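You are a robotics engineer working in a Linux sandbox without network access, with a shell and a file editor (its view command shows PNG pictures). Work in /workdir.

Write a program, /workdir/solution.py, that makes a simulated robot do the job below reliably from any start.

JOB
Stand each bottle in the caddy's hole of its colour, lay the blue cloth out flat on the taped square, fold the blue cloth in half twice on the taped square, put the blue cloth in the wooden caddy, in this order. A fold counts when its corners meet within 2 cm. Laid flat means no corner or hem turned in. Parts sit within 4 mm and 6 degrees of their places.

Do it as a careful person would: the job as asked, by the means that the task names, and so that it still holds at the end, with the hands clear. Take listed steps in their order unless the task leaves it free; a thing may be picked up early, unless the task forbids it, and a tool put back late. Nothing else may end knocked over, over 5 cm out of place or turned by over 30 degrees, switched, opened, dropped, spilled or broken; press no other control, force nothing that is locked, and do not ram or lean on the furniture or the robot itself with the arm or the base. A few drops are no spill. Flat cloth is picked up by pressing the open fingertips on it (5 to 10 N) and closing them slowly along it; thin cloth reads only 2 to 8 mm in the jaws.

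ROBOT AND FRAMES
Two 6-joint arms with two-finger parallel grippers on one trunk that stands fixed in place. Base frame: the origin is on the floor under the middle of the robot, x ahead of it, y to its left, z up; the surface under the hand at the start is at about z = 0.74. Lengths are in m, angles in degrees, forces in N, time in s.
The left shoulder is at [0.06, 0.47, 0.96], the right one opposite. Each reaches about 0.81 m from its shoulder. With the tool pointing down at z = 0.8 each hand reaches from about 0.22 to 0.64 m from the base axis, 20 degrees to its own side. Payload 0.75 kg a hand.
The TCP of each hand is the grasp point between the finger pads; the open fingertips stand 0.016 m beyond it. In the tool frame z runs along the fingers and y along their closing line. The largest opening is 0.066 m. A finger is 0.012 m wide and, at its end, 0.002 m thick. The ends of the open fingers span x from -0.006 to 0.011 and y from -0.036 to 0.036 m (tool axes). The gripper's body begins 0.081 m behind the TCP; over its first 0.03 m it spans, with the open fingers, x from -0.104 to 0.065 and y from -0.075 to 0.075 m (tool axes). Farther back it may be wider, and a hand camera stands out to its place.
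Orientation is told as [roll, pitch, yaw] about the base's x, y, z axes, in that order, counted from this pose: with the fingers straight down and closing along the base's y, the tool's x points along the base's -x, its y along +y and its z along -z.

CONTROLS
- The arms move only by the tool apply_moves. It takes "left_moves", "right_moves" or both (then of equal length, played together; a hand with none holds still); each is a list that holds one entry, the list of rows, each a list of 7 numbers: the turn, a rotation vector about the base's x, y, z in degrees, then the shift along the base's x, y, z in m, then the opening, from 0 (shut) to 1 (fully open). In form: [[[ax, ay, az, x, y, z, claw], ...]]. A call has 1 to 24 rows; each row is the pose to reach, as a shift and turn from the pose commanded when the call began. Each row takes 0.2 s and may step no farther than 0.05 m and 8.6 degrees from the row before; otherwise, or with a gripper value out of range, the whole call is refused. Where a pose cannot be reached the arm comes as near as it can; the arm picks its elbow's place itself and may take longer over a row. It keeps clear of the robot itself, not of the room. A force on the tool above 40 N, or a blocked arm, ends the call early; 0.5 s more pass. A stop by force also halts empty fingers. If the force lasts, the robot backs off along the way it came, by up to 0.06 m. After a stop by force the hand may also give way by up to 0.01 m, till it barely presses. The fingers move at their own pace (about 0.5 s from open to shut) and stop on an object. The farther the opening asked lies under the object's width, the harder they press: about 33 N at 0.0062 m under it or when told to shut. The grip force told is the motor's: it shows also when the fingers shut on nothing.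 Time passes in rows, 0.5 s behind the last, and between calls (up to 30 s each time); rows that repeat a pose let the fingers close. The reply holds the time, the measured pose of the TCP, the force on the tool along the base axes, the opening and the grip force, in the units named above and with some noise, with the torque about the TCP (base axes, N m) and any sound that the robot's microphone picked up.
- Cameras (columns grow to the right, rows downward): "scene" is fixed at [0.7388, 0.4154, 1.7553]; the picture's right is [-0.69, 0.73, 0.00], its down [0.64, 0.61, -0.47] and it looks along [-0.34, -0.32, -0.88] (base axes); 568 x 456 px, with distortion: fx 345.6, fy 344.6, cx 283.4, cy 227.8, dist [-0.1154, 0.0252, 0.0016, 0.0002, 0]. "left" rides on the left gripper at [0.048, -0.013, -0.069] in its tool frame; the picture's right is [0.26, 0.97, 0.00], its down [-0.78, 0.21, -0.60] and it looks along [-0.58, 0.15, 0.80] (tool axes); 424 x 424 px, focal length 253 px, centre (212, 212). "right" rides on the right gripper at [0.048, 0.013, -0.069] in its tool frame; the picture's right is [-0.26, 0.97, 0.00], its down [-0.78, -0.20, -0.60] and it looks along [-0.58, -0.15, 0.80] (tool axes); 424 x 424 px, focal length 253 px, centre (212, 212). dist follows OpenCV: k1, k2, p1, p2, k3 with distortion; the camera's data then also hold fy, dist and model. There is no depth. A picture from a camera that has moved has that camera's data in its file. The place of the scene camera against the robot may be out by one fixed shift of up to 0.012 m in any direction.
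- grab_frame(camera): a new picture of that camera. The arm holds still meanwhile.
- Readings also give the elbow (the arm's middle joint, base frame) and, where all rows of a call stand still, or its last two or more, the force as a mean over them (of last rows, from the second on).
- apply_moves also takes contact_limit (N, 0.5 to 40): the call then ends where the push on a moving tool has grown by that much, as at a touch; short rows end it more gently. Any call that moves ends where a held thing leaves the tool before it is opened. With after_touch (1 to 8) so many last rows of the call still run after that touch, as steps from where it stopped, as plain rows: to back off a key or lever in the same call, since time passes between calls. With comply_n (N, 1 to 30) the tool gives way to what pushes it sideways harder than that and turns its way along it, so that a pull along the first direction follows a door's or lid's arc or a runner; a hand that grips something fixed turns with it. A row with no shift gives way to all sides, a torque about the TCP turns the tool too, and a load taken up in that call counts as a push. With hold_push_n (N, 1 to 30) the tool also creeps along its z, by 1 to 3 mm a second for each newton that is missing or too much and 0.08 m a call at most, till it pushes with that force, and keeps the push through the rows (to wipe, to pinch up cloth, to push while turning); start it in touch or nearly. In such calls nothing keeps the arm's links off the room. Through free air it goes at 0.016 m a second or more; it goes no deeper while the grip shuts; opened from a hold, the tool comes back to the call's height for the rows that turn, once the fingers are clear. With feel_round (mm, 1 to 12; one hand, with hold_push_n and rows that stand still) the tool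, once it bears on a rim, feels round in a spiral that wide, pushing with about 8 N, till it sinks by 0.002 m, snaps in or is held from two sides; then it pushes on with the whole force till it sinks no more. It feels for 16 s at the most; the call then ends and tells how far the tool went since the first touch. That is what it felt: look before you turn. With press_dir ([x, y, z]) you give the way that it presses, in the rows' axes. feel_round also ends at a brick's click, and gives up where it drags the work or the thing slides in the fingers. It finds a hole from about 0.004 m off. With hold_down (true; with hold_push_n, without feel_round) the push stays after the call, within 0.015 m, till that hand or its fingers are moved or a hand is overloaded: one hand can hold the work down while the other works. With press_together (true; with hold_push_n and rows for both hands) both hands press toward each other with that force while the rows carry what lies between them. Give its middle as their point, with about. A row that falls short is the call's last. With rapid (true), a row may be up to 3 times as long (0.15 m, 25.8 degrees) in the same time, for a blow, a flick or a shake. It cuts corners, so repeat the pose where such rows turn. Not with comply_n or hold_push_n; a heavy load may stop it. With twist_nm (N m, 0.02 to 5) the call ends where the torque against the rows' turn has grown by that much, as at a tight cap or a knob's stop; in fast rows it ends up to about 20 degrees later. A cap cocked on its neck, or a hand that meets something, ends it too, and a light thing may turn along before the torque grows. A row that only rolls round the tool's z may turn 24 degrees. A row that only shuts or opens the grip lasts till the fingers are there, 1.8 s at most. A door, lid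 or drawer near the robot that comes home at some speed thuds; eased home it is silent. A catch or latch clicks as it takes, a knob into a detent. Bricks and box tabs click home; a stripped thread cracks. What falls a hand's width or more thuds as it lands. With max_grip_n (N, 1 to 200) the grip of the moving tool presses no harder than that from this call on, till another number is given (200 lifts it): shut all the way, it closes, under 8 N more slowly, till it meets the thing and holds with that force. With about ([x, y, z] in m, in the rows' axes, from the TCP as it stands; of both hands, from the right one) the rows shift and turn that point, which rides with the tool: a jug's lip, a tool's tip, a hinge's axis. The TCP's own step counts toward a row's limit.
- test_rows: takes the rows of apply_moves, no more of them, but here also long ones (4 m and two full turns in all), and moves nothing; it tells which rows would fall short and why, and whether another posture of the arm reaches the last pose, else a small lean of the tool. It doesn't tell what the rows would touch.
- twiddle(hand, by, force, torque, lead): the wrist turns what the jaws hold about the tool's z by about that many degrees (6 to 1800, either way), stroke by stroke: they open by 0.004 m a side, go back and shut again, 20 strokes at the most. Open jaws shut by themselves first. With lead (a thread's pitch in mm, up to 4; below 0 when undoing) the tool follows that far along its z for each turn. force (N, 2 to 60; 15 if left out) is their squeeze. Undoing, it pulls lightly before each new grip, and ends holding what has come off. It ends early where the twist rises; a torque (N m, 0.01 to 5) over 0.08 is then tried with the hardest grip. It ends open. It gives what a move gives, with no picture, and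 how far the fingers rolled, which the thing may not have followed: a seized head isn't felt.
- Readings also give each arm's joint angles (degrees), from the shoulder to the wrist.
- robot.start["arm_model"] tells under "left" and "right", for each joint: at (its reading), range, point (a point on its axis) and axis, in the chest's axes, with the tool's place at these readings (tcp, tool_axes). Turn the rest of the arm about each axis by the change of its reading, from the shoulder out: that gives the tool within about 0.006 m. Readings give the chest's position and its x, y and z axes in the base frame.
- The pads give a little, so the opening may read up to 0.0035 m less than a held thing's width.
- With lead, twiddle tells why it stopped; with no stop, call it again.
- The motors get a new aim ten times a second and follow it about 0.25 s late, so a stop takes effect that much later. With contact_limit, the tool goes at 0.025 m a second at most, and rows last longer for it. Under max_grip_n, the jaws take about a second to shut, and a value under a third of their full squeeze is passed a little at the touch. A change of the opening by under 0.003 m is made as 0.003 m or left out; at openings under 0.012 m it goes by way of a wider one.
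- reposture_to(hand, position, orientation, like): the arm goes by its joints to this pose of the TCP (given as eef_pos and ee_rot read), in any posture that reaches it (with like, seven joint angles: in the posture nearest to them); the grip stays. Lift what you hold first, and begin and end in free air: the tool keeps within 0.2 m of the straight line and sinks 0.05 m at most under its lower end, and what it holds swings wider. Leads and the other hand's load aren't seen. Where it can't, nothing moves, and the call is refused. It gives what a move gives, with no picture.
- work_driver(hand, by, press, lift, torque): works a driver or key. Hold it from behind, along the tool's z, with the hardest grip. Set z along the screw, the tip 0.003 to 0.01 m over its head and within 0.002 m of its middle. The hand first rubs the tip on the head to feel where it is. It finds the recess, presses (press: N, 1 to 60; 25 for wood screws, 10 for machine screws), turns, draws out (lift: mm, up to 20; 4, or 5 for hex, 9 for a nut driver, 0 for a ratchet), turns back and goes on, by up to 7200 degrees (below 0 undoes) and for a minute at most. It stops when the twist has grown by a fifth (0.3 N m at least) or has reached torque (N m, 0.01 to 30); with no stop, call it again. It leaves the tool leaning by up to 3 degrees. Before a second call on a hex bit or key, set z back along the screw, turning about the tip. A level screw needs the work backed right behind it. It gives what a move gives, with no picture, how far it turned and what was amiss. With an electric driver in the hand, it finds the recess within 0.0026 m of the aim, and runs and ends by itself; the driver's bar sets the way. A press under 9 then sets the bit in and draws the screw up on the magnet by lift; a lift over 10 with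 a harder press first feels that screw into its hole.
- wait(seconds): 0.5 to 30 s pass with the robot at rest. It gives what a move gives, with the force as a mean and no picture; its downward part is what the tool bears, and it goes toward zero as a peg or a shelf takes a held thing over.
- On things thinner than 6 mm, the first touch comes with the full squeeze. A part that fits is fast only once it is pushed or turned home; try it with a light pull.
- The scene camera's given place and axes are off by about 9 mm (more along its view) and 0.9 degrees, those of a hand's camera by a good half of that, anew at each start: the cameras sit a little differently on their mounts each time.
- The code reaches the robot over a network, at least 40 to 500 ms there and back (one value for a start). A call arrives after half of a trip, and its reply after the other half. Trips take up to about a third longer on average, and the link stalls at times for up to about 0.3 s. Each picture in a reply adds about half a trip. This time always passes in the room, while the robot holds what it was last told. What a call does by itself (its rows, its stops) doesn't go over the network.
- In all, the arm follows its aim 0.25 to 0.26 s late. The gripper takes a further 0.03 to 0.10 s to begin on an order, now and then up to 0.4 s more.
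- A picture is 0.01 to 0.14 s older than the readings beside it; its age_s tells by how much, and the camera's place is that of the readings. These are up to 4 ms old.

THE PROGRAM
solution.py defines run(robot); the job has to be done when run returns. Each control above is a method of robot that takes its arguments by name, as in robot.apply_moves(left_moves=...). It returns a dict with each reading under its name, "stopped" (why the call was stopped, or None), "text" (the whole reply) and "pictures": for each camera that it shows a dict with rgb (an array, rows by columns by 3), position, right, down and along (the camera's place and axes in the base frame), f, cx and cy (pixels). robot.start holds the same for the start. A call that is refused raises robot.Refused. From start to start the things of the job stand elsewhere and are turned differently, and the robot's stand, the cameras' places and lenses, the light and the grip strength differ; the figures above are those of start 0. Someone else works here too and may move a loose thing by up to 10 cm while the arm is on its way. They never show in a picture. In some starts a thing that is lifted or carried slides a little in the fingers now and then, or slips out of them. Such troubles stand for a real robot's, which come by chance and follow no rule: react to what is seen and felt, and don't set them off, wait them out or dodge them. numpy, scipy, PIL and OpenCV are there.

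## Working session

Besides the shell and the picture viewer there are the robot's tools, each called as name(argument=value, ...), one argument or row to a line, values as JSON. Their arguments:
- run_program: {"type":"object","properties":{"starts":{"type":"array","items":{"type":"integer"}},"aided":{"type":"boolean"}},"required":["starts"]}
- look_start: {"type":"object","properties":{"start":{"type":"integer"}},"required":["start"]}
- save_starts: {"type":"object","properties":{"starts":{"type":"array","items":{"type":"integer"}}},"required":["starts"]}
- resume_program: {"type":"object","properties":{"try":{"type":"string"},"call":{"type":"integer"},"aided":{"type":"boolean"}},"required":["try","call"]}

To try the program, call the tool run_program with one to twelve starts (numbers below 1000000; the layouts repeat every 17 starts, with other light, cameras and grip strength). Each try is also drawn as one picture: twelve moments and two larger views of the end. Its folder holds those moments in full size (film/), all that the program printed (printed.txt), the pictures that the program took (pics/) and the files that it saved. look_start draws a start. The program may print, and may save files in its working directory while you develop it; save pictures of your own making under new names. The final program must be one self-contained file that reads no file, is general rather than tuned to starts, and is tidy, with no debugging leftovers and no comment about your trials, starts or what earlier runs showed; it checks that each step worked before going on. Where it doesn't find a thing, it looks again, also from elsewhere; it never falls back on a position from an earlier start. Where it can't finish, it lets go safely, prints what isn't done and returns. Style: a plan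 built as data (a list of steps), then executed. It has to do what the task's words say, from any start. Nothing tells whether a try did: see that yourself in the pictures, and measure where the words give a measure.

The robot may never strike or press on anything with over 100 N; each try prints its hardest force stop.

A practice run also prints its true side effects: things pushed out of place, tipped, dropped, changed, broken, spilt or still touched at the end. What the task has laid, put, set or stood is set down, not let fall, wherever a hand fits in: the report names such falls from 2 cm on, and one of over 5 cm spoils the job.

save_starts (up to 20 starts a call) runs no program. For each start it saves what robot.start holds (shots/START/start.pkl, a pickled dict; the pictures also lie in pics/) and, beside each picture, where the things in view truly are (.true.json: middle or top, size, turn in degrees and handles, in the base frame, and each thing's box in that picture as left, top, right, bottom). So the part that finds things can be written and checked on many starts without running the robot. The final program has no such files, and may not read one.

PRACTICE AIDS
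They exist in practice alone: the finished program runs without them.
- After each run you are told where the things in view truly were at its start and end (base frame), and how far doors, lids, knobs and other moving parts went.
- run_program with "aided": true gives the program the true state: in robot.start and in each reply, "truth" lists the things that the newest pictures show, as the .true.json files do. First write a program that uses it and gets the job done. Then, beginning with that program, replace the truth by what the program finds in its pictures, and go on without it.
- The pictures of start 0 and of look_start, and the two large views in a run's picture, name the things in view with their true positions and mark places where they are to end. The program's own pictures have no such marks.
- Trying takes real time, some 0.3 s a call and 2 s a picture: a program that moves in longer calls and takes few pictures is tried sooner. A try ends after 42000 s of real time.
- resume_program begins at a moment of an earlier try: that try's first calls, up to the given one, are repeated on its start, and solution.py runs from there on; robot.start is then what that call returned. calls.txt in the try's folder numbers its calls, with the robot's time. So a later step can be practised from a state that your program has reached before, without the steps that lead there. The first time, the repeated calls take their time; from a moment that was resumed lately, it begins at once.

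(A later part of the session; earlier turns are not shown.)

run_program(
  starts=[100,101,102,103,104,105,106,107,108,109,110,113],
  aided=true,
)

```text
start 100: the program ran to its end; ended at 1361 s after 680 calls; force stops 0; side effects: none; picture: runs/051_start100/film.png
truly, at the start (base frame, m): white squeeze bottle middle [0.272, -0.4, 0.794], turned -113.0 degrees; violet squeeze bottle middle [0.293, -0.238, 0.794], turned -23.0 degrees; teal squeeze bottle middle [0.356, -0.541, 0.794], turned 86.0 degrees; black squeeze bottle middle [0.291, -0.304, 0.794], turned 178.0 degrees; blue cloth middle [0.6, 0.326, 0.761], its own corners [[0.62, 0.335, 0.741], [0.66, 0.24, 0.766], [0.644, 0.329, 0.785], [0.509, 0.393, 0.741]], 25% lying open; taped square top [0.432, 0.0, 0.74], turned -90.0 degrees; wooden caddy top [0.475, -0.35, 0.745], turned -90.0 degrees; wooden caddy middle [0.447, -0.35, 0.756], turned -90.0 degrees; yellow t-shirt middle [0.367, 0.338, 0.762], its own corners (two of the hem, then the upper outer ends) [[0.344, 0.389, 0.743], [0.373, 0.334, 0.742], [0.305, 0.306, 0.741], [0.482, 0.382, 0.741]], the middle of its top edge [0.402, 0.293, 0.742], 22% lying open
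truly, at the end (base frame, m): white squeeze bottle middle [0.365, -0.267, 0.799], turned -58.0 degrees; violet squeeze bottle middle [0.364, -0.323, 0.799], turned 99.0 degrees; teal squeeze bottle middle [0.366, -0.379, 0.799], turned 150.0 degrees; black squeeze bottle middle [0.364, -0.434, 0.799], turned -171.0 degrees; blue cloth middle [0.477, -0.343, 0.75], its own corners [[0.487, -0.258, 0.754], [0.495, -0.259, 0.756], [0.506, -0.262, 0.746], [0.483, -0.276, 0.764]], 27% lying open; taped square top [0.432, 0.0, 0.74], turned -90.0 degrees; wooden caddy top [0.475, -0.35, 0.745], turned -90.0 degrees; canvas post middle [0.342, 0.506, 0.766], turned 180.0 degrees; yellow t-shirt middle [0.367, 0.338, 0.762], its own corners (two of the hem, then the upper outer ends) [[0.344, 0.389, 0.743], [0.373, 0.334, 0.742], [0.305, 0.306, 0.741], [0.482, 0.382, 0.741]], the middle of its top edge [0.402, 0.293, 0.742], 22% lying open; canvas post middle [0.392, 0.506, 0.766], turned 180.0 degrees; steel ball middle [0.342, 0.554, 0.76], turned 180.0 degrees; canvas post middle [0.442, 0.506, 0.766], turned 180.0 degrees; steel ball middle [0.392, 0.554, 0.76], turned 180.0 degrees; wooden caddy middle [0.447, -0.35, 0.756], turned -90.0 degrees; steel ball middle [0.442, 0.554, 0.76], turned 180.0 degrees; canvas post middle [0.492, 0.506, 0.766], turned 180.0 degrees
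stand each bottle in its hole: the white bottle may have been moved
stand each bottle in its hole: stopped in row 5 (right hand): the held thing left the tool; the commanded pose is now the measured one
lay the cloth flat on the square: the fingers have not caught the cloth
fold the cloth in half again: the fingers have not caught the cloth

start 101: the program ran to its end; ended at 1337 s after 719 calls; force stops 0; side effects: none; picture: runs/051_start101/film.png
truly, at the start (base frame, m): white squeeze bottle middle [0.263, -0.338, 0.794], turned 164.0 degrees; violet squeeze bottle middle [0.272, -0.231, 0.794], turned 156.0 degrees; teal squeeze bottle middle [0.461, -0.556, 0.794], turned -145.0 degrees; black squeeze bottle middle [0.326, -0.573, 0.794], turned -173.0 degrees; blue cloth middle [0.586, 0.317, 0.761], its own corners [[0.619, 0.326, 0.741], [0.665, 0.276, 0.747], [0.589, 0.283, 0.793], [0.481, 0.377, 0.741]], 28% lying open; taped square top [0.432, 0.0, 0.74], turned -90.0 degrees; wooden caddy top [0.475, -0.35, 0.745], turned -90.0 degrees; wooden caddy middle [0.447, -0.35, 0.756], turned -90.0 degrees; yellow t-shirt middle [0.367, 0.338, 0.762], its own corners (two of the hem, then the upper outer ends) [[0.344, 0.389, 0.743], [0.373, 0.334, 0.742], [0.305, 0.306, 0.741], [0.482, 0.382, 0.742]], the middle of its top edge [0.402, 0.293, 0.742], 22% lying open
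truly, at the end (base frame, m): white squeeze bottle middle [0.364, -0.266, 0.799], turned -175.0 degrees; violet squeeze bottle middle [0.365, -0.322, 0.799], turned 152.0 degrees; teal squeeze bottle middle [0.364, -0.379, 0.799], turned -86.0 degrees; black squeeze bottle middle [0.364, -0.434, 0.799], turned -105.0 degrees; blue cloth middle [0.509, 0.051, 0.747], its own corners [[0.485, 0.222, 0.741], [0.452, 0.054, 0.764], [0.526, -0.114, 0.747], [0.431, -0.002, 0.741]], 53% lying open; taped square top [0.432, 0.0, 0.74], turned -90.0 degrees; wooden caddy top [0.475, -0.35, 0.745], turned -90.0 degrees; canvas post middle [0.342, 0.506, 0.766], turned 180.0 degrees; yellow t-shirt middle [0.367, 0.338, 0.762], its own corners (two of the hem, then the upper outer ends) [[0.344, 0.389, 0.743], [0.373, 0.334, 0.742], [0.305, 0.306, 0.741], [0.482, 0.382, 0.741]], the middle of its top edge [0.402, 0.292, 0.742], 22% lying open; canvas post middle [0.392, 0.506, 0.766], turned 180.0 degrees; steel ball middle [0.342, 0.554, 0.76], turned 180.0 degrees; canvas post middle [0.442, 0.506, 0.766], turned 180.0 degrees; wooden caddy middle [0.447, -0.35, 0.756], turned -90.0 degrees; steel ball middle [0.392, 0.554, 0.76], turned 180.0 degrees; steel ball middle [0.442, 0.554, 0.76], turned 180.0 degrees; canvas post middle [0.492, 0.506, 0.766], turned 180.0 degrees
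stand each bottle in its hole: the white bottle may have been moved
put the cloth in the caddy: the cloth's edge is not where it was
put the cloth in the caddy: the cloth's edge is not where it was

start 102: the program ran to its end; ended at 1113 s after 634 calls; force stops 0; side effects: none; picture: runs/051_start102/film.png
truly, at the start (base frame, m): white squeeze bottle middle [0.373, -0.534, 0.794], turned 179.0 degrees; violet squeeze bottle middle [0.285, -0.23, 0.794], turned 158.0 degrees; teal squeeze bottle middle [0.278, -0.46, 0.794], turned 123.0 degrees; black squeeze bottle middle [0.276, -0.34, 0.794], turned 120.0 degrees; blue cloth middle [0.598, 0.306, 0.754], its own corners [[0.627, 0.316, 0.741], [0.674, 0.26, 0.743], [0.549, 0.376, 0.774], [0.543, 0.421, 0.741]], 31% lying open; taped square top [0.432, 0.0, 0.74], turned -90.0 degrees; wooden caddy top [0.475, -0.35, 0.745], turned -90.0 degrees; wooden caddy middle [0.447, -0.35, 0.756], turned -90.0 degrees; yellow t-shirt middle [0.367, 0.338, 0.762], its own corners (two of the hem, then the upper outer ends) [[0.344, 0.389, 0.743], [0.373, 0.334, 0.742], [0.305, 0.306, 0.741], [0.482, 0.382, 0.741]], the middle of its top edge [0.402, 0.293, 0.742], 22% lying open
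truly, at the end (base frame, m): white squeeze bottle middle [0.365, -0.267, 0.799], turned -116.0 degrees; violet squeeze bottle middle [0.364, -0.321, 0.799], turned 157.0 degrees; teal squeeze bottle middle [0.364, -0.378, 0.799], turned 168.0 degrees; black squeeze bottle middle [0.365, -0.433, 0.799], turned 135.0 degrees; blue cloth middle [0.528, 0.016, 0.743], its own corners [[0.547, 0.206, 0.741], [0.437, -0.01, 0.741], [0.579, -0.171, 0.741], [0.476, 0.036, 0.744]], 64% lying open; taped square top [0.432, 0.0, 0.74], turned -90.0 degrees; wooden caddy top [0.475, -0.35, 0.745], turned -90.0 degrees; canvas post middle [0.342, 0.506, 0.766], turned 180.0 degrees; yellow t-shirt middle [0.367, 0.338, 0.762], its own corners (two of the hem, then the upper outer ends) [[0.344, 0.389, 0.743], [0.373, 0.334, 0.742], [0.305, 0.306, 0.741], [0.482, 0.382, 0.741]], the middle of its top edge [0.402, 0.293, 0.742], 22% lying open; canvas post middle [0.392, 0.506, 0.766], turned 180.0 degrees; steel ball middle [0.342, 0.554, 0.76], turned 180.0 degrees; canvas post middle [0.442, 0.506, 0.766], turned 180.0 degrees; wooden caddy middle [0.447, -0.35, 0.756], turned -90.0 degrees; steel ball middle [0.392, 0.554, 0.76], turned 180.0 degrees; steel ball middle [0.442, 0.554, 0.76], turned 180.0 degrees; canvas post middle [0.492, 0.506, 0.766], turned 180.0 degrees
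fold the cloth in half again: the fingers have not caught both hems
fold the cloth in half again: the fingers have not caught the cloth
lay the cloth flat on the square: the trailing cloth shows no tip to take

start 103: the program ran to its end; ended at 1165 s after 626 calls; force stops 0; side effects: none; picture: runs/051_start103/film.png
truly, at the start (base frame, m): white squeeze bottle middle [0.284, -0.398, 0.794], turned 175.0 degrees; violet squeeze bottle middle [0.278, -0.226, 0.794], turned -119.0 degrees; teal squeeze bottle middle [0.374, -0.543, 0.794], turned -143.0 degrees; black squeeze bottle middle [0.291, -0.319, 0.794], turned 98.0 degrees; blue cloth middle [0.594, 0.364, 0.754], its own corners [[0.625, 0.37, 0.741], [0.676, 0.319, 0.746], [0.557, 0.425, 0.743], [0.476, 0.422, 0.747]], 30% lying open; taped square top [0.432, 0.0, 0.74], turned -90.0 degrees; wooden caddy top [0.475, -0.35, 0.745], turned -90.0 degrees; wooden caddy middle [0.447, -0.35, 0.756], turned -90.0 degrees; yellow t-shirt middle [0.367, 0.338, 0.762], its own corners (two of the hem, then the upper outer ends) [[0.344, 0.389, 0.743], [0.373, 0.334, 0.742], [0.305, 0.306, 0.741], [0.482, 0.382, 0.741]], the middle of its top edge [0.402, 0.293, 0.742], 22% lying open
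truly, at the end (base frame, m): white squeeze bottle middle [0.364, -0.267, 0.799], turned -148.0 degrees; violet squeeze bottle middle [0.366, -0.321, 0.799], turned -82.0 degrees; teal squeeze bottle middle [0.365, -0.379, 0.799], turned -83.0 degrees; black squeeze bottle middle [0.365, -0.435, 0.799], turned 132.0 degrees; blue cloth middle [0.496, -0.006, 0.744], its own corners [[0.435, -0.18, 0.741], [0.346, 0.081, 0.741], [0.534, 0.156, 0.755], [0.536, -0.059, 0.742]], 78% lying open; taped square top [0.432, 0.0, 0.74], turned -90.0 degrees; wooden caddy top [0.475, -0.35, 0.745], turned -90.0 degrees; canvas post middle [0.342, 0.506, 0.766], turned 180.0 degrees; yellow t-shirt middle [0.367, 0.338, 0.762], its own corners (two of the hem, then the upper outer ends) [[0.344, 0.389, 0.743], [0.373, 0.334, 0.742], [0.305, 0.306, 0.741], [0.482, 0.382, 0.742]], the middle of its top edge [0.402, 0.293, 0.742], 22% lying open; canvas post middle [0.392, 0.506, 0.766], turned 180.0 degrees; steel ball middle [0.342, 0.554, 0.76], turned 180.0 degrees; canvas post middle [0.442, 0.506, 0.766], turned 180.0 degrees; wooden caddy middle [0.447, -0.35, 0.756], turned -90.0 degrees; steel ball middle [0.392, 0.554, 0.76], turned -180.0 degrees; steel ball middle [0.442, 0.554, 0.76], turned -180.0 degrees; canvas post middle [0.492, 0.506, 0.766], turned 180.0 degrees
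lay the cloth flat on the square: the fingers have not caught the cloth

start 104: the program ran to its end; ended at 1125 s after 649 calls; force stops 0; side effects: none; picture: runs/051_start104/film.png
truly, at the start (base frame, m): white squeeze bottle middle [0.273, -0.344, 0.794], turned -15.0 degrees; violet squeeze bottle middle [0.272, -0.252, 0.794], turned -152.0 degrees; teal squeeze bottle middle [0.261, -0.41, 0.794], turned 95.0 degrees; black squeeze bottle middle [0.329, -0.507, 0.794], turned 132.0 degrees; blue cloth middle [0.6, 0.335, 0.754], its own corners [[0.644, 0.372, 0.741], [0.694, 0.321, 0.748], [0.484, 0.257, 0.741], [0.486, 0.41, 0.743]], 42% lying open; taped square top [0.432, 0.0, 0.74], turned -90.0 degrees; wooden caddy top [0.475, -0.35, 0.745], turned -90.0 degrees; wooden caddy middle [0.447, -0.35, 0.756], turned -90.0 degrees; yellow t-shirt middle [0.367, 0.338, 0.762], its own corners (two of the hem, then the upper outer ends) [[0.344, 0.389, 0.743], [0.373, 0.334, 0.742], [0.305, 0.306, 0.741], [0.482, 0.382, 0.741]], the middle of its top edge [0.402, 0.293, 0.742], 22% lying open
truly, at the end (base frame, m): white squeeze bottle middle [0.364, -0.267, 0.799], turned 48.0 degrees; violet squeeze bottle middle [0.365, -0.322, 0.799], turned -152.0 degrees; teal squeeze bottle middle [0.365, -0.378, 0.799], turned 125.0 degrees; black squeeze bottle middle [0.365, -0.433, 0.799], turned -173.0 degrees; blue cloth middle [0.517, -0.006, 0.745], its own corners [[0.571, 0.174, 0.747], [0.47, -0.005, 0.741], [0.55, -0.199, 0.747], [0.419, 0.005, 0.744]], 47% lying open; taped square top [0.432, 0.0, 0.74], turned -90.0 degrees; wooden caddy top [0.475, -0.35, 0.745], turned -90.0 degrees; canvas post middle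 [0.342, 0.506, 0.766], turned 180.0 degrees; yellow t-shirt middle [0.367, 0.338, 0.762], its own corners (two of the hem, then the upper outer ends) [[0.344, 0.389, 0.743], [0.373, 0.334, 0.742], [0.305, 0.306, 0.741], [0.482, 0.382, 0.741]], the middle of its top edge [0.402, 0.293, 0.742], 22% lying open; canvas post middle [0.392, 0.506, 0.766], turned 180.0 degrees; steel ball middle [0.342, 0.554, 0.76], turned 180.0 degrees; wooden caddy middle [0.447, -0.35, 0.756], turned -90.0 degrees; canvas post middle [0.442, 0.506, 0.766], turned 180.0 degrees; steel ball middle [0.392, 0.554, 0.76], turned -180.0 degrees; steel ball middle [0.442, 0.554, 0.76], turned -180.0 degrees; canvas post middle [0.492, 0.506, 0.766], turned 180.0 degrees
lay the cloth flat on the square: the fingers have not caught the cloth
lay the cloth flat on the square: the fingers have not caught the cloth
lay the cloth flat on the square: the trailing cloth shows no tip to take

start 105: the program ran to its end; ended at 1311 s after 777 calls; force stops 0; side effects: none; picture: runs/051_start105/film.png
truly, at the start (base frame, m): white squeeze bottle middle [0.279, -0.382, 0.794], turned 180.0 degrees; violet squeeze bottle middle [0.289, -0.243, 0.794], turned 179.0 degrees; teal squeeze bottle middle [0.269, -0.492, 0.794], turned 163.0 degrees; black squeeze bottle middle [0.28, -0.326, 0.794], turned 83.0 degrees; blue cloth middle [0.623, 0.333, 0.756], its own corners [[0.648, 0.353, 0.741], [0.702, 0.299, 0.742], [0.635, 0.267, 0.743], [0.523, 0.42, 0.741]], 35% lying open; taped square top [0.432, 0.0, 0.74], turned -90.0 degrees; wooden caddy top [0.475, -0.35, 0.745], turned -90.0 degrees; wooden caddy middle [0.447, -0.35, 0.756], turned -90.0 degrees; yellow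 t-shirt middle [0.367, 0.338, 0.762], its own corners (two of the hem, then the upper outer ends) [[0.344, 0.389, 0.743], [0.373, 0.334, 0.742], [0.305, 0.306, 0.741], [0.482, 0.382, 0.741]], the middle of its top edge [0.402, 0.293, 0.742], 22% lying open; folded yellow t-shirt middle [0.755, -0.113, 0.771], turned -89.0 degrees; folded yellow t-shirt middle [0.753, -0.11, 0.75], turned -91.0 degrees
truly, at the end (base frame, m): white squeeze bottle middle [0.364, -0.266, 0.799], turned -139.0 degrees; violet squeeze bottle middle [0.365, -0.322, 0.799], turned -131.0 degrees; teal squeeze bottle middle [0.365, -0.379, 0.799], turned -143.0 degrees; black squeeze bottle middle [0.364, -0.433, 0.799], turned 97.0 degrees; blue cloth middle [0.478, -0.339, 0.75], its own corners [[0.501, -0.252, 0.746], [0.496, -0.253, 0.756], [0.476, -0.256, 0.746], [0.494, -0.256, 0.755]], 27% lying open; taped square top [0.432, 0.0, 0.74], turned -90.0 degrees; wooden caddy top [0.475, -0.35, 0.745], turned -90.0 degrees; canvas post middle [0.342, 0.506, 0.766], turned 180.0 degrees; yellow t-shirt middle [0.367, 0.338, 0.762], its own corners (two of the hem, then the upper outer ends) [[0.344, 0.389, 0.743], [0.373, 0.334, 0.742], [0.305, 0.306, 0.741], [0.482, 0.382, 0.741]], the middle of its top edge [0.402, 0.293, 0.742], 22% lying open; canvas post middle [0.392, 0.506, 0.766], turned 180.0 degrees; steel ball middle [0.342, 0.554, 0.76], turned 180.0 degrees; canvas post middle [0.442, 0.506, 0.766], turned 180.0 degrees; steel ball middle [0.392, 0.554, 0.76], turned 180.0 degrees; wooden caddy middle [0.447, -0.35, 0.756], turned -90.0 degrees; steel ball middle [0.442, 0.554, 0.76], turned 180.0 degrees; canvas post middle [0.492, 0.506, 0.766], turned 180.0 degrees
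fold the cloth in half again: the fingers have not caught the cloth
fold the cloth in half: the fingers have not caught the cloth

start 106: the program ran to its end; ended at 1149 s after 585 calls; force stops 0; side effects: none; picture: runs/051_start106/film.png
truly, at the start (base frame, m): white squeeze bottle middle [0.262, -0.423, 0.794], turned -178.0 degrees; violet squeeze bottle middle [0.267, -0.244, 0.794], turned -176.0 degrees; teal squeeze bottle middle [0.321, -0.581, 0.794], turned -15.0 degrees; black squeeze bottle middle [0.277, -0.345, 0.794], turned -172.0 degrees; blue cloth middle [0.567, 0.361, 0.757], its own corners [[0.593, 0.371, 0.741], [0.634, 0.263, 0.763], [0.587, 0.404, 0.767], [0.513, 0.47, 0.742]], 31% lying open; taped square top [0.432, 0.0, 0.74], turned -90.0 degrees; wooden caddy top [0.475, -0.35, 0.745], turned -90.0 degrees; wooden caddy middle [0.447, -0.35, 0.756], turned -90.0 degrees; yellow t-shirt middle [0.367, 0.338, 0.762], its own corners (two of the hem, then the upper outer ends) [[0.344, 0.389, 0.743], [0.373, 0.334, 0.742], [0.305, 0.306, 0.741], [0.482, 0.382, 0.741]], the middle of its top edge [0.402, 0.293, 0.742], 22% lying open
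truly, at the end (base frame, m): white squeeze bottle middle [0.366, -0.266, 0.799], turned -136.0 degrees; violet squeeze bottle middle [0.364, -0.323, 0.799], turned -167.0 degrees; teal squeeze bottle middle [0.365, -0.378, 0.799], turned 54.0 degrees; black squeeze bottle middle [0.364, -0.433, 0.799], turned -155.0 degrees; blue cloth middle [0.506, 0.046, 0.747], its own corners [[0.527, -0.128, 0.741], [0.41, 0.052, 0.741], [0.529, 0.235, 0.744], [0.443, 0.008, 0.745]], 44% lying open; taped square top [0.432, 0.0, 0.74], turned -90.0 degrees; wooden caddy top [0.475, -0.35, 0.745], turned -90.0 degrees; canvas post middle [0.342, 0.506, 0.766], turned 180.0 degrees; yellow t-shirt middle [0.367, 0.338, 0.762], its own corners (two of the hem, then the upper outer ends) [[0.344, 0.389, 0.743], [0.373, 0.334, 0.742], [0.305, 0.306, 0.741], [0.482, 0.382, 0.741]], the middle of its top edge [0.402, 0.293, 0.742], 22% lying open; canvas post middle [0.392, 0.506, 0.766], turned 180.0 degrees; steel ball middle [0.342, 0.554, 0.76], turned 180.0 degrees; canvas post middle [0.442, 0.506, 0.766], turned 180.0 degrees; wooden caddy middle [0.447, -0.35, 0.756], turned -90.0 degrees; steel ball middle [0.392, 0.554, 0.76], turned 180.0 degrees; steel ball middle [0.442, 0.554, 0.76], turned 180.0 degrees; canvas post middle [0.492, 0.506, 0.766], turned 180.0 degrees
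stand each bottle in its hole: the white bottle may have been moved
lay the cloth flat on the square: the trailing cloth shows no tip to take
fold the cloth in half again: the fingers have not caught the cloth
fold the cloth in half again: the fingers have not caught both hems

start 107: the program ran to its end; ended at 1244 s after 703 calls; force stops 0; side effects: none; picture: runs/051_start107/film.png
truly, at the start (base frame, m): white squeeze bottle middle [0.276, -0.516, 0.794], turned -152.0 degrees; violet squeeze bottle middle [0.338, -0.51, 0.794], turned -76.0 degrees; teal squeeze bottle middle [0.28, -0.378, 0.794], turned -115.0 degrees; black squeeze bottle middle [0.271, -0.316, 0.794], turned 177.0 degrees; blue cloth middle [0.595, 0.331, 0.756], its own corners [[0.639, 0.333, 0.741], [0.644, 0.199, 0.741], [0.507, 0.393, 0.776], [0.527, 0.427, 0.741]], 39% lying open; taped square top [0.432, 0.0, 0.74], turned -90.0 degrees; wooden caddy top [0.475, -0.35, 0.745], turned -90.0 degrees; wooden caddy middle [0.447, -0.35, 0.756], turned -90.0 degrees; yellow t-shirt middle [0.367, 0.338, 0.762], its own corners (two of the hem, then the upper outer ends) [[0.344, 0.389, 0.743], [0.373, 0.334, 0.742], [0.305, 0.306, 0.741], [0.482, 0.382, 0.741]], the middle of its top edge [0.402, 0.293, 0.742], 22% lying open
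truly, at the end (base frame, m): white squeeze bottle middle [0.365, -0.265, 0.799], turned -86.0 degrees; violet squeeze bottle middle [0.366, -0.322, 0.799], turned -22.0 degrees; teal squeeze bottle middle [0.364, -0.379, 0.799], turned -91.0 degrees; black squeeze bottle middle [0.365, -0.433, 0.799], turned -173.0 degrees; blue cloth middle [0.515, 0.003, 0.745], its own corners [[0.363, 0.032, 0.741], [0.523, -0.176, 0.741], [0.47, -0.038, 0.741], [0.559, 0.184, 0.747]], 67% lying open; taped square top [0.432, 0.0, 0.74], turned -90.0 degrees; wooden caddy top [0.475, -0.35, 0.745], turned -90.0 degrees; canvas post middle [0.342, 0.506, 0.766], turned 180.0 degrees; yellow t-shirt middle [0.367, 0.338, 0.762], its own corners (two of the hem, then the upper outer ends) [[0.344, 0.389, 0.743], [0.373, 0.334, 0.742], [0.305, 0.306, 0.741], [0.482, 0.382, 0.741]], the middle of its top edge [0.402, 0.293, 0.742], 22% lying open; canvas post middle [0.392, 0.506, 0.766], turned 180.0 degrees; steel ball middle [0.342, 0.554, 0.76], turned 180.0 degrees; canvas post middle [0.442, 0.506, 0.766], turned 180.0 degrees; wooden caddy middle [0.447, -0.35, 0.756], turned -90.0 degrees; steel ball middle [0.392, 0.554, 0.76], turned -180.0 degrees; steel ball middle [0.442, 0.554, 0.76], turned -180.0 degrees; canvas post middle [0.492, 0.506, 0.766], turned 180.0 degrees
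stand each bottle in its hole: the white bottle may have been moved
stand each bottle in its hole: the violet bottle may have been moved
lay the cloth flat on the square: the cloth's edge is not where it was
lay the cloth flat on the square: the cloth's edge is not where it was
lay the cloth flat on the square: the cloth's edge is not where it was
lay the cloth flat on the square: the cloth's edge is not where it was

start 108: the program ran to its end; ended at 1215 s after 735 calls; force stops 0; side effects: none; picture: runs/051_start108/film.png
truly, at the start (base frame, m): white squeeze bottle middle [0.298, -0.535, 0.794], turned 150.0 degrees; violet squeeze bottle middle [0.272, -0.218, 0.794], turned -29.0 degrees; teal squeeze bottle middle [0.29, -0.399, 0.794], turned -151.0 degrees; black squeeze bottle middle [0.271, -0.299, 0.794], turned -49.0 degrees; blue cloth middle [0.616, 0.323, 0.758], its own corners [[0.647, 0.342, 0.741], [0.705, 0.318, 0.743], [0.512, 0.32, 0.764], [0.514, 0.376, 0.741]], 28% lying open; taped square top [0.432, 0.0, 0.74], turned -90.0 degrees; wooden caddy top [0.475, -0.35, 0.745], turned -90.0 degrees; wooden caddy middle [0.447, -0.35, 0.756], turned -90.0 degrees; yellow t-shirt middle [0.367, 0.338, 0.762], its own corners (two of the hem, then the upper outer ends) [[0.344, 0.389, 0.743], [0.373, 0.334, 0.742], [0.305, 0.306, 0.741], [0.482, 0.382, 0.741]], the middle of its top edge [0.402, 0.293, 0.742], 22% lying open
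truly, at the end (base frame, m): white squeeze bottle middle [0.363, -0.267, 0.799], turned -142.0 degrees; violet squeeze bottle middle [0.364, -0.323, 0.799], turned 17.0 degrees; teal squeeze bottle middle [0.366, -0.379, 0.799], turned -121.0 degrees; black squeeze bottle middle [0.364, -0.435, 0.799], turned -40.0 degrees; blue cloth middle [0.518, 0.071, 0.745], its own corners [[0.353, 0.042, 0.743], [0.534, 0.245, 0.745], [0.512, 0.033, 0.741], [0.549, -0.079, 0.741]], 74% lying open; taped square top [0.432, 0.0, 0.74], turned -90.0 degrees; wooden caddy top [0.475, -0.35, 0.745], turned -90.0 degrees; canvas post middle [0.342, 0.506, 0.766], turned 180.0 degrees; yellow t-shirt middle [0.367, 0.338, 0.762], its own corners (two of the hem, then the upper outer ends) [[0.344, 0.389, 0.743], [0.373, 0.334, 0.742], [0.305, 0.306, 0.741], [0.482, 0.382, 0.741]], the middle of its top edge [0.402, 0.293, 0.742], 22% lying open; canvas post middle [0.392, 0.506, 0.766], turned 180.0 degrees; steel ball middle [0.342, 0.554, 0.76], turned 180.0 degrees; canvas post middle [0.442, 0.506, 0.766], turned 180.0 degrees; wooden caddy middle [0.447, -0.35, 0.756], turned -90.0 degrees; steel ball middle [0.392, 0.554, 0.76], turned 180.0 degrees; steel ball middle [0.442, 0.554, 0.76], turned 180.0 degrees; canvas post middle [0.492, 0.506, 0.766], turned 180.0 degrees
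lay the cloth flat on the square: the fingers have not caught the cloth
fold the cloth in half again: the fingers have not caught both hems
lay the cloth flat on the square: the fingers have not caught the cloth

start 109: the program ran to its end; ended at 1198 s after 640 calls; force stops 0; side effects: none; picture: runs/051_start109/film.png
truly, at the start (base frame, m): white squeeze bottle middle [0.281, -0.391, 0.794], turned -109.0 degrees; violet squeeze bottle middle [0.271, -0.213, 0.794], turned -37.0 degrees; teal squeeze bottle middle [0.373, -0.566, 0.794], turned 80.0 degrees; black squeeze bottle middle [0.283, -0.311, 0.794], turned 166.0 degrees; blue cloth middle [0.624, 0.342, 0.758], its own corners [[0.656, 0.337, 0.741], [0.698, 0.29, 0.743], [0.625, 0.294, 0.758], [0.539, 0.437, 0.741]], 28% lying open; taped square top [0.432, 0.0, 0.74], turned -90.0 degrees; wooden caddy top [0.475, -0.35, 0.745], turned -90.0 degrees; wooden caddy middle [0.447, -0.35, 0.756], turned -90.0 degrees; yellow t-shirt middle [0.367, 0.338, 0.762], its own corners (two of the hem, then the upper outer ends) [[0.344, 0.389, 0.743], [0.373, 0.334, 0.742], [0.305, 0.306, 0.741], [0.482, 0.382, 0.741]], the middle of its top edge [0.402, 0.293, 0.742], 22% lying open; folded yellow t-shirt middle [0.755, -0.113, 0.771], turned -89.0 degrees; folded yellow t-shirt middle [0.753, -0.11, 0.75], turned -91.0 degrees
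truly, at the end (base frame, m): white squeeze bottle middle [0.365, -0.267, 0.799], turned -75.0 degrees; violet squeeze bottle middle [0.364, -0.322, 0.799], turned -42.0 degrees; teal squeeze bottle middle [0.364, -0.379, 0.799], turned 144.0 degrees; black squeeze bottle middle [0.365, -0.435, 0.799], turned 167.0 degrees; blue cloth middle [0.388, -0.031, 0.748], its own corners [[0.308, -0.128, 0.742], [0.38, 0.086, 0.754], [0.388, 0.094, 0.746], [0.309, -0.132, 0.741]], 39% lying open; taped square top [0.432, 0.0, 0.74], turned -90.0 degrees; wooden caddy top [0.475, -0.35, 0.745], turned -90.0 degrees; canvas post middle [0.342, 0.506, 0.766], turned 180.0 degrees; yellow t-shirt middle [0.367, 0.338, 0.762], its own corners (two of the hem, then the upper outer ends) [[0.344, 0.389, 0.743], [0.373, 0.334, 0.742], [0.305, 0.306, 0.741], [0.482, 0.382, 0.741]], the middle of its top edge [0.402, 0.293, 0.742], 22% lying open; canvas post middle [0.392, 0.506, 0.766], turned 180.0 degrees; canvas post middle [0.442, 0.506, 0.766], turned 180.0 degrees; wooden caddy middle [0.447, -0.35, 0.756], turned -90.0 degrees; steel ball middle [0.392, 0.554, 0.76], turned 180.0 degrees; steel ball middle [0.442, 0.554, 0.76], turned 180.0 degrees; canvas post middle [0.492, 0.506, 0.766], turned 180.0 degrees; parts board middle [0.442, 0.53, 0.746], turned -90.0 degrees
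stand each bottle in its hole: the white bottle may have been moved
lay the cloth flat on the square: the fingers have not caught the cloth
fold the cloth in half again: the fingers have not caught the cloth
fold the cloth in half again: the fingers have not caught both hems
fold the cloth in half again: the fingers have not caught both hems

start 110: the program ran to its end; ended at 1173 s after 618 calls; force stops 0; side effects: none; picture: runs/051_start110/film.png
truly, at the start (base frame, m): white squeeze bottle middle [0.284, -0.285, 0.794], turned -177.0 degrees; violet squeeze bottle middle [0.286, -0.227, 0.794], turned -152.0 degrees; teal squeeze bottle middle [0.267, -0.426, 0.794], turned 76.0 degrees; black squeeze bottle middle [0.28, -0.522, 0.794], turned -153.0 degrees; blue cloth middle [0.599, 0.345, 0.753], its own corners [[0.631, 0.347, 0.741], [0.679, 0.306, 0.741], [0.56, 0.266, 0.741], [0.505, 0.451, 0.741]], 37% lying open; taped square top [0.432, 0.0, 0.74], turned -90.0 degrees; wooden caddy top [0.475, -0.35, 0.745], turned -90.0 degrees; wooden caddy middle [0.447, -0.35, 0.756], turned -90.0 degrees; folded yellow t-shirt middle [0.755, -0.113, 0.771], turned -89.0 degrees; yellow t-shirt middle [0.367, 0.338, 0.762], its own corners (two of the hem, then the upper outer ends) [[0.344, 0.389, 0.743], [0.373, 0.334, 0.742], [0.305, 0.306, 0.741], [0.482, 0.382, 0.741]], the middle of its top edge [0.402, 0.293, 0.742], 22% lying open; folded yellow t-shirt middle [0.753, -0.11, 0.75], turned -91.0 degrees
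truly, at the end (base frame, m): white squeeze bottle middle [0.366, -0.266, 0.799], turned -157.0 degrees; violet squeeze bottle middle [0.365, -0.324, 0.799], turned -154.0 degrees; teal squeeze bottle middle [0.366, -0.379, 0.799], turned 111.0 degrees; black squeeze bottle middle [0.365, -0.433, 0.799], turned -92.0 degrees; blue cloth middle [0.536, -0.065, 0.748], its own corners [[0.49, 0.004, 0.745], [0.539, -0.217, 0.747], [0.478, -0.153, 0.751], [0.588, 0.043, 0.759]], 43% lying open; taped square top [0.432, 0.0, 0.74], turned -90.0 degrees; wooden caddy top [0.475, -0.35, 0.745], turned -90.0 degrees; canvas post middle [0.342, 0.506, 0.766], turned 180.0 degrees; yellow t-shirt middle [0.367, 0.338, 0.762], its own corners (two of the hem, then the upper outer ends) [[0.344, 0.389, 0.743], [0.373, 0.334, 0.742], [0.305, 0.306, 0.741], [0.482, 0.382, 0.741]], the middle of its top edge [0.402, 0.293, 0.742], 22% lying open; canvas post middle [0.392, 0.506, 0.766], turned 180.0 degrees; steel ball middle [0.342, 0.554, 0.76], turned 180.0 degrees; canvas post middle [0.442, 0.506, 0.766], turned 180.0 degrees; wooden caddy middle [0.447, -0.35, 0.756], turned -90.0 degrees; steel ball middle [0.392, 0.554, 0.76], turned -180.0 degrees; steel ball middle [0.442, 0.554, 0.76], turned -180.0 degrees; canvas post middle [0.492, 0.506, 0.766], turned 180.0 degrees
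stand each bottle in its hole: the bottle has slid down in the fingers
stand each bottle in its hole: the white bottle may have been moved
lay the cloth flat on the square: the cloth is not in the fingers

start 113: the program ran to its end; ended at 1231 s after 676 calls; force stops 0; side effects: none; picture: runs/051_start113/film.png
truly, at the start (base frame, m): white squeeze bottle middle [0.369, -0.534, 0.794], turned -125.0 degrees; violet squeeze bottle middle [0.317, -0.239, 0.794], turned 8.0 degrees; teal squeeze bottle middle [0.319, -0.426, 0.794], turned -178.0 degrees; black squeeze bottle middle [0.318, -0.329, 0.794], turned -60.0 degrees; blue cloth middle [0.66, 0.342, 0.756], its own corners [[0.687, 0.364, 0.741], [0.733, 0.297, 0.755], [0.724, 0.338, 0.794], [0.547, 0.42, 0.741]], 32% lying open; taped square top [0.482, 0.0, 0.74], turned -90.0 degrees; wooden caddy top [0.525, -0.35, 0.745], turned -90.0 degrees; wooden caddy middle [0.497, -0.35, 0.756], turned -90.0 degrees; yellow t-shirt middle [0.417, 0.338, 0.762], its own corners (two of the hem, then the upper outer ends) [[0.394, 0.389, 0.743], [0.423, 0.334, 0.742], [0.355, 0.305, 0.741], [0.532, 0.382, 0.741]], the middle of its top edge [0.452, 0.293, 0.742], 22% lying open
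truly, at the end (base frame, m): white squeeze bottle middle [0.415, -0.267, 0.799], turned -64.0 degrees; violet squeeze bottle middle [0.415, -0.323, 0.799], turned 19.0 degrees; teal squeeze bottle middle [0.414, -0.378, 0.799], turned -133.0 degrees; black squeeze bottle middle [0.415, -0.435, 0.799], turned -43.0 degrees; blue cloth middle [0.574, 0.079, 0.746], its own corners [[0.415, 0.103, 0.748], [0.572, -0.084, 0.741], [0.543, 0.016, 0.742], [0.616, 0.224, 0.753]], 65% lying open; taped square top [0.482, 0.0, 0.74], turned -90.0 degrees; wooden caddy top [0.525, -0.35, 0.745], turned -90.0 degrees; canvas post middle [0.392, 0.506, 0.766], turned 180.0 degrees; yellow t-shirt middle [0.417, 0.338, 0.762], its own corners (two of the hem, then the upper outer ends) [[0.394, 0.389, 0.743], [0.423, 0.334, 0.742], [0.355, 0.305, 0.741], [0.532, 0.382, 0.741]], the middle of its top edge [0.452, 0.293, 0.742], 22% lying open; canvas post middle [0.442, 0.506, 0.766], turned 180.0 degrees; steel ball middle [0.392, 0.554, 0.76], turned 180.0 degrees; canvas post middle [0.492, 0.506, 0.766], turned 180.0 degrees; wooden caddy middle [0.497, -0.35, 0.756], turned -90.0 degrees; steel ball middle [0.442, 0.554, 0.76], turned 180.0 degrees; steel ball middle [0.492, 0.554, 0.76], turned 180.0 degrees; canvas post middle [0.542, 0.506, 0.766], turned 180.0 degrees
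lay the cloth flat on the square: the fingers have not caught the cloth
```

```bash
cd /workdir/dev && python3 t86.py 051 | cut -c1-420 | grep -v '^ *$'
```

```text
100 ! ! B@226 9 fe 26 O ! 30 O t 58 O t 94 S 98 FLAT@518 F1[268] (15) F2[289] ! 49 F2[302] ((24)) |
      O t 36 O t 46 S 52 O t 62 S 97 u 96 u 96 S 84 S 97 u 98 u 97 u 97 u 98 FLAT@1212 F1[611] (20) F2[630] ((23)) STOW END32 |
101 ! B@179 8 fe 21 O t 45 S 94 S 95 S 95 S 94 S 95 S 97 u 97 FLAT@584 F1[330] (6) F2[349] ((20)) STOW ! END20 25 STOW ! END20 |
      25 O t t t t 51 S 47 O t 52 S 95 S 92 O t 43 O t t t t 50
102 B@152 14 fe 29 O t t 63 S 98 S 97 u 97 u 96 FLAT@435 F1[262] (21) F2[282] ! 37 |
      O t 58 S 98 FLAT@626 F1[375] (8) F2[393] ! 48 F2[406] ((48)) |
      O ! 25 O t t t 50 O t 41 O t 36 O t 61
103 B@165 1 fe 20 O ! 23 O t 49 S 90 S 96 FLAT@404 F1[220] (3) F2[241] ((13)) STOW END13 |
      4 fe 21 O t 49 S 97 S 98 S 98 S 98 S 98 S 98 FLAT@922 F1[503] (7) F2[521] ((11)) STOW END15 |
      4 fe 19 O t 77
104 B@166 13 fe 27 O ! 28 O ! 30 O t t 38 O t 52 fe 27 O t 34 fe 31 O t 53 S 92 S 96 u 96 FLAT@732 F1[434] (12) F2[455] ((29)) STOW END26 |
      6 fe 26 O ! 31 O t t 44 O t 43
105 B@150 9 fe 29 O t 68 O t 46 O t 81 S 95 u 96 FLAT@447 F1[266] (12) F2[284] ! 47 |
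      S 54 S 56 S 57 S 57 O t 85 S 96 u 96 S 97 u 97 FLAT@841 F1[504] (13) F2[523] ((25)) END25 26 STOW END38 |
      6 fe 28 O t 67 S 96 FLAT@1131 F1[675] ! 96 F1[690] (19) F2[713] ((18)) END18 25 STOW END25 |
106 ! B@197 6 fe 34 O t 65 S 85 S 97 FLAT@419 F1[224] (7) F2[245] ((54)) |
      O ! 24 O t 61 S 98 FLAT@711 F1[364] (8) F2[385] ! 49 F2[398] ! 39 |
      O t 49 S 59 S 58 S 45 S 89 O t 41
107 ! ! B@194 14 fe 19 O t 64 S ! 63 S ! 63 S ! 63 S ! 63 O t 59 O t 46 O t 32 O t t 71 S 95 S 97 u 97 u 97 S 96 S 96 S 96 u 97 u 97 FLAT@952 F1[541] (10) F2[562] ((29)) END29 26 STOW END45 6 END45 |
      6 fe 26 O t 66
108 B@162 9 fe 23 O t 45 O t t 45 O t 67 S ! 70 S 98 u 98 u 97 S 98 u 98 FLAT@609 F1[371] (6) F2[391] ((20)) STOW END19 |
      5 fe 31 O t 44 O t 71 S 97 u 97 S 96 FLAT@1013 F1[613] (6) F2[631] ! 39 |
      O ! 40 O t t 72
109 ! B@202 4 fe 27 O ! 31 O t 52 S 97 u 97 FLAT@441 F1[239] (7) F2[259] ((14)) STOW END13 |
      6 fe 30 O t t 54 S 85 S 97 u 98 FLAT@853 F1[456] (5) F2[475] ! 48 F2[489] ! 38 |
      O t 59 S 98 FLAT@1097 F1[588] (9) F2[606] ! 37 |
110 ! ! B@233 8 fe 25 O t 47 O t 64 O t 46 S 92 S 85 S 84 S 85 O t 63 O t 48 S 43 O t 51 O t 46 S ! 48 S 33 O t 41
113 B@169 6 fe 19 O t 61 S 97 FLAT@323 F1[192] (8) F2[213] ((11)) STOW END17 |
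      5 fe 23 O ! 26 O t 97 u 97 S 98 u 97 u 97 S 99 u 98 FLAT@765 F1[433] (6) F2[454] ((14)) STOW END14 |
      5 fe 32 O t 40 O t 51 O t 49 O t 63
```

```bash
cd /workdir/dev && cat > t100.py <<'EOF'
import re,glob,ast,sys,numpy as np
from scipy.spatial.distance import pdist
for r in sys.argv[1:]:
  for f in sorted(glob.glob(f'/workdir/runs/{int(r):03d}_start*/out.txt'),key=lambda f:int(re.findall(r'start(\d+)',f)[0])):
    s=int(re.findall(r'start(\d+)',f)[0]); cur=None; half=None
    for l in open(f):
        m=re.match(r'\[(\d+) t=([\d.]+)\] +(.*)',l)
        if not m: continue
        x=m[3]
        if x.startswith('FOLD 2'):
            cur=[f"{s} {m[1]} half{half} l{x.split('lean ')[1].split()[0]} w{x.split('ridge (')[1].split(')')[0].split()[1][3:]} "+' '.join(f"{k[:2]}{v*1000:.0f}" for k,v in ast.literal_eval('{'+x.split('{')[1]).items() if k in('aside','shift','low','tent'))]
        elif x.startswith('SURVEY'):
            C=re.search(r'\[\[.*?\]\]',x); C=np.array(ast.literal_eval(C[0])) if C else None
            if cur:
                print(' '.join(cur),'=>',round(pdist(C).max()) if C is not None else None, x.split('area ')[1].replace(', ',',')); cur=None
            if C is not None: half=np.sort(pdist(C))[:2].round().astype(int).tolist()
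        elif cur and x.startswith('shut'): cur.append('| sp '+x.split('op ')[1].split()[0]+' F'+x.split(' F ')[1].split()[0])
        elif cur and x.startswith('edge shift'): cur.append('e'+x.split('[')[1][:-1])
        elif cur and x.startswith('arch'): cur.append('arch '+x.split()[1])
        elif cur and x.startswith('hang'): cur.append('hang '+str(max(ast.literal_eval('['+x.split(']] [')[1]))))
        elif cur and x.startswith('MISHAP'): cur.append('!')
EOF
python3 t100.py 51; python3 t100.py 41 | cut -c1-110
```

```text
100 289 half[2, 15] l-8 w52 as-3 sh-3 e-0.002 | sp 2.1 F9.5 ! => 255 0.49 [[140,257],-28,[9,9,5,8]]
100 302 half[2, 15] l-8 w46 as3 sh0 e-0.005 | sp 3.4 F11.9 arch 9.0 arch 4.0 hang 22 => 24 0.25 [[133,139],-7,[11,8,7,5]]
100 630 half[15, 20] l-8 w52 as-3 sh0 e-0.001 | sp 3.6 F9.6 arch 4.2 hang 37 => 23 0.25 [[142,131],-8,[4,9,7,10]]
101 349 half[5, 6] l-8 w52 as-3 sh-3 e-0.002 | sp 3.1 F9.8 arch 3.9 hang 32 => 20 0.25 [[144,137],-8,[14,28,7,10]]
102 282 half[13, 21] l-8 w52 as0 sh-3 e-0.002 | sp 4.0 F13.5 arch 9.7 arch 7.7 ! => 200 0.37 [[140,199],-20,[13,13,10,10]]
102 393 half[4, 8] l-8 w52 as0 sh-3 e-0. | sp 0.0 F12.6 ! => 258 0.48 [[137,258],-20,[6,5,15,8]]
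102 406 half[3, 8] l-8 w46 as3 sh-3 e-0.002 | sp 3.6 F11.5 arch 4.0 hang 51 => 48 0.27 [[144,156],-3,[14,14,20,29]]
103 241 half[2, 3] l-8 w52 as0 sh-3 e-0.001 | sp 3.4 F14.8 arch 4.8 hang 21 => 13 0.25 [[133,141],-6,[5,8,7,5]]
103 521 half[5, 7] l-8 w52 as0 sh0 e-0.001 | sp 3.4 F12.9 arch 4.5 hang 21 => 11 0.25 [[134,140],-5,[5,8,6,6]]
104 455 half[10, 12] l-8 w52 as3 sh-3 e-0.002 | sp 3.8 F10.3 arch 4.3 hang 24 => 29 0.25 [[145,131],-7,[15,8,9,9]]
105 284 half[4, 12] l-8 w52 as0 sh-3 e-0.004 | sp 2.7 F11.8 ! => 274 0.47 [[134,274],-21,[13,13,11,10]]
105 523 half[8, 13] l-8 w52 as0 sh-3 e-0. | sp 3.6 F9.2 arch 14.0 arch 4.1 hang 22 => 25 0.26 [[148,132],-13,[12,7,11,15]]
105 713 half[11, 19] l-8 w52 as0 sh-3 e-0.001 | sp 4.2 F8.9 arch 7.8 arch 4.9 hang 32 => 18 0.25 [[136,139],-17,[9,5,6,12]]
106 245 half[2, 7] l-8 w52 as3 sh-3 e-0.001 | sp 3.1 F11.9 arch 7.8 arch 4.8 hang 37 => 54 0.25 [[140,132],-14,[8,7,5,5]]
106 385 half[4, 8] l-8 w52 as-3 sh-3 e-0.003 | sp 2.9 F10.1 ! => 280 0.49 [[132,277],-26,[10,10,6,8]]
106 398 half[5, 8] l-8 w46 as0 sh0 e-0.006 | sp 3.4 F10.1 arch 1.9 arch 1.6 ! => 244 0.39 [[137,240],-18,[15,27,24,19]]
107 562 half[9, 10] l-8 w52 as3 sh0 e-0.002 | sp 3.3 F10.0 arch 9.9 arch 4.0 hang 34 => 29 0.26 [[147,133],-15,[12,7,10,16]]
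108 391 half[3, 6] l-8 w52 as3 sh0 e-0.001 | sp 3.8 F10.8 arch 4.3 hang 20 => 20 0.25 [[143,129],-6,[4,8,8,9]]
108 631 half[4, 6] l-8 w52 as-3 sh0 e-0.003 | sp 3.2 F11.6 arch 0.0 arch 0.0 ! => 254 0.39 [[151,249],-23,[32,37,41,32]]
109 259 half[6, 7] l-8 w52 as-3 sh0 e-0. | sp 3.2 F13.5 arch 4.1 hang 40 => 14 0.25 [[145,130],-10,[7,9,5,5]]
109 475 half[2, 5] l-8 w52 as3 sh0 e-0.001 | sp 2.6 F14.2 ! => 276 0.48 [[130,275],-23,[11,9,7,7]]
109 489 half[2, 4] l-8 w46 as3 sh-3 e-0.007 | sp 3.2 F14.6 arch 2.3 arch 1.4 ! => 238 0.38 [[136,233],-18,[14,21,22,17]]
109 606 half[4, 9] l-8 w52 as3 sh-3 e-0.002 | sp 4.1 F10.2 arch 2.9 arch 2.6 ! => 239 0.37 [[140,233],-19,[21,31,28,23]]
113 213 half[4, 8] l-4 w52 as0 sh-3 e-0. | sp 3.7 F13.1 arch 4.7 hang 49 => 11 0.26 [[132,140],-5,[4,6,7,7]]
113 454 half[3, 6] l-4 w52 as-3 sh-3 e-0.001 | sp 3.4 F9.0 arch 4.8 hang 57 => 14 0.25 [[142,131],-4,[3,10,9,8]]
88 233 half[5, 7] l-8 w52 lo15 te58 e-0.001 | sp 3.2 F8.6 arch 4.2 hang 31 => 17 0.25 [[133,139],-4,[4,8,7,5]]
88 413 half[2, 8] l-8 w46 lo15 te50 e-0.001 | sp 3.4 F10.5 arch 4.4 hang 26 => 45 0.25 [[141,129],-7,[7,9,5,5]
88 600 half[5, 15] l-8 w52 lo15 te58 e-0. | sp 3.2 F14.3 arch 4.8 hang 52 => 36 0.24 [[139,131],-9,[12,9,10,10
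89 313 half[6, 9] l-8 w52 lo15 te50 e-0.001 | sp 3.3 F13.5 arch 4.2 hang 26 => 16 0.26 [[136,140],-5,[8,8,7,7]
89 448 half[9, 12] l-8 w46 lo10 te50 e-0.002 | sp 3.3 F10.4 arch 4.4 hang 28 => 14 0.25 [[134,139],-6,[5,8,6,7
91 422 half[6, 13] l-8 w46 lo10 te50 e-0.002 | sp 3.2 F13.2 arch 13.6 hang 28 => 24 0.26 [[147,134],-4,[9,12,1
92 479 half[3, 9] l-8 w52 lo10 te58 e-0.002 | sp 3.5 F14.5 arch 4.4 hang 25 => 15 0.26 [[135,140],-5,[5,8,9,8]
93 234 half[2, 3] l-8 w52 lo10 te58 e-0. | sp 3.2 F8.5 arch 3.8 hang 24 => 10 0.25 [[142,129],-14,[6,9,6,4]]
93 393 half[5, 8] l-8 w46 lo15 te50 e-0.001 | sp 3.1 F9.7 arch 4.2 hang 23 => 23 0.26 [[143,136],-5,[6,10,11,9
94 271 half[5, 7] l-8 w52 lo15 te58 e-0.001 | sp 3.3 F9.0 arch 4.2 hang 34 => 26 0.25 [[142,132],-8,[8,10,7,9]
94 381 half[2, 62] l-8 w46 lo15 te58 e-0.002 | sp 3.6 F11.4 arch 4.2 hang 44 => 76 0.24 [[140,128],-7,[7,8,6,6
94 579 half[2, 14] l-8 w46 lo10 te50 e-0.003 | sp 3.3 F13.5 arch 3.9 hang 53 => 15 0.25 [[142,132],-8,[4,8,8,8
95 358 half[4, 8] l-8 w52 lo15 te58 e-0.001 | sp 3.3 F9.7 arch 4.1 hang 30 => 22 0.25 [[145,131],-7,[10,9,8,8]
95 461 half[3, 9] l-8 w52 lo15 te50 e-0.003 | sp 3.3 F11.2 arch 4.1 hang 38 => 20 0.25 [[146,129],-5,[8,8,7,4]
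95 660 half[4, 11] l-8 w52 lo15 te58 e-0.002 | sp 3.3 F11.6 arch 2.2 hang 120 => 100 0.3 [[187,152],23,[25,39,
97 414 half[2, 9] l-4 w46 lo15 te50 e-0.001 | sp 3.8 F10.9 arch 5.3 hang 27 => 19 0.25 [[144,129],-3,[8,10,6,7
97 568 half[6, 6] l-4 w52 lo15 te58 e-0.001 | sp 3.4 F10.7 arch 8.2 hang 120 => 134 0.29 [[178,158],3,[38,35,4
98 288 half[2, 17] l-8 w46 lo10 te50 e-0.002 | sp 3.2 F14.8 arch 5.0 hang 53 => 32 0.25 [[140,132],-6,[4,7,11,
98 406 half[4, 11] l-8 w52 lo10 te50 e-0. | sp 3.2 F13.2 arch 5.4 hang 17 => 15 0.24 [[136,134],-4,[3,10,11,9]
99 279 half[4, 5] l-8 w52 lo15 te58 e-0.002 | sp 3.6 F10.9 arch 4.0 hang 26 => 18 0.25 [[142,131],-6,[4,7,9,8]
99 456 half[7, 12] l-8 w46 lo10 te58 e-0.001 | sp 3.2 F10.9 arch 4.0 hang 60 => 25 0.25 [[146,135],-12,[12,7,1
```

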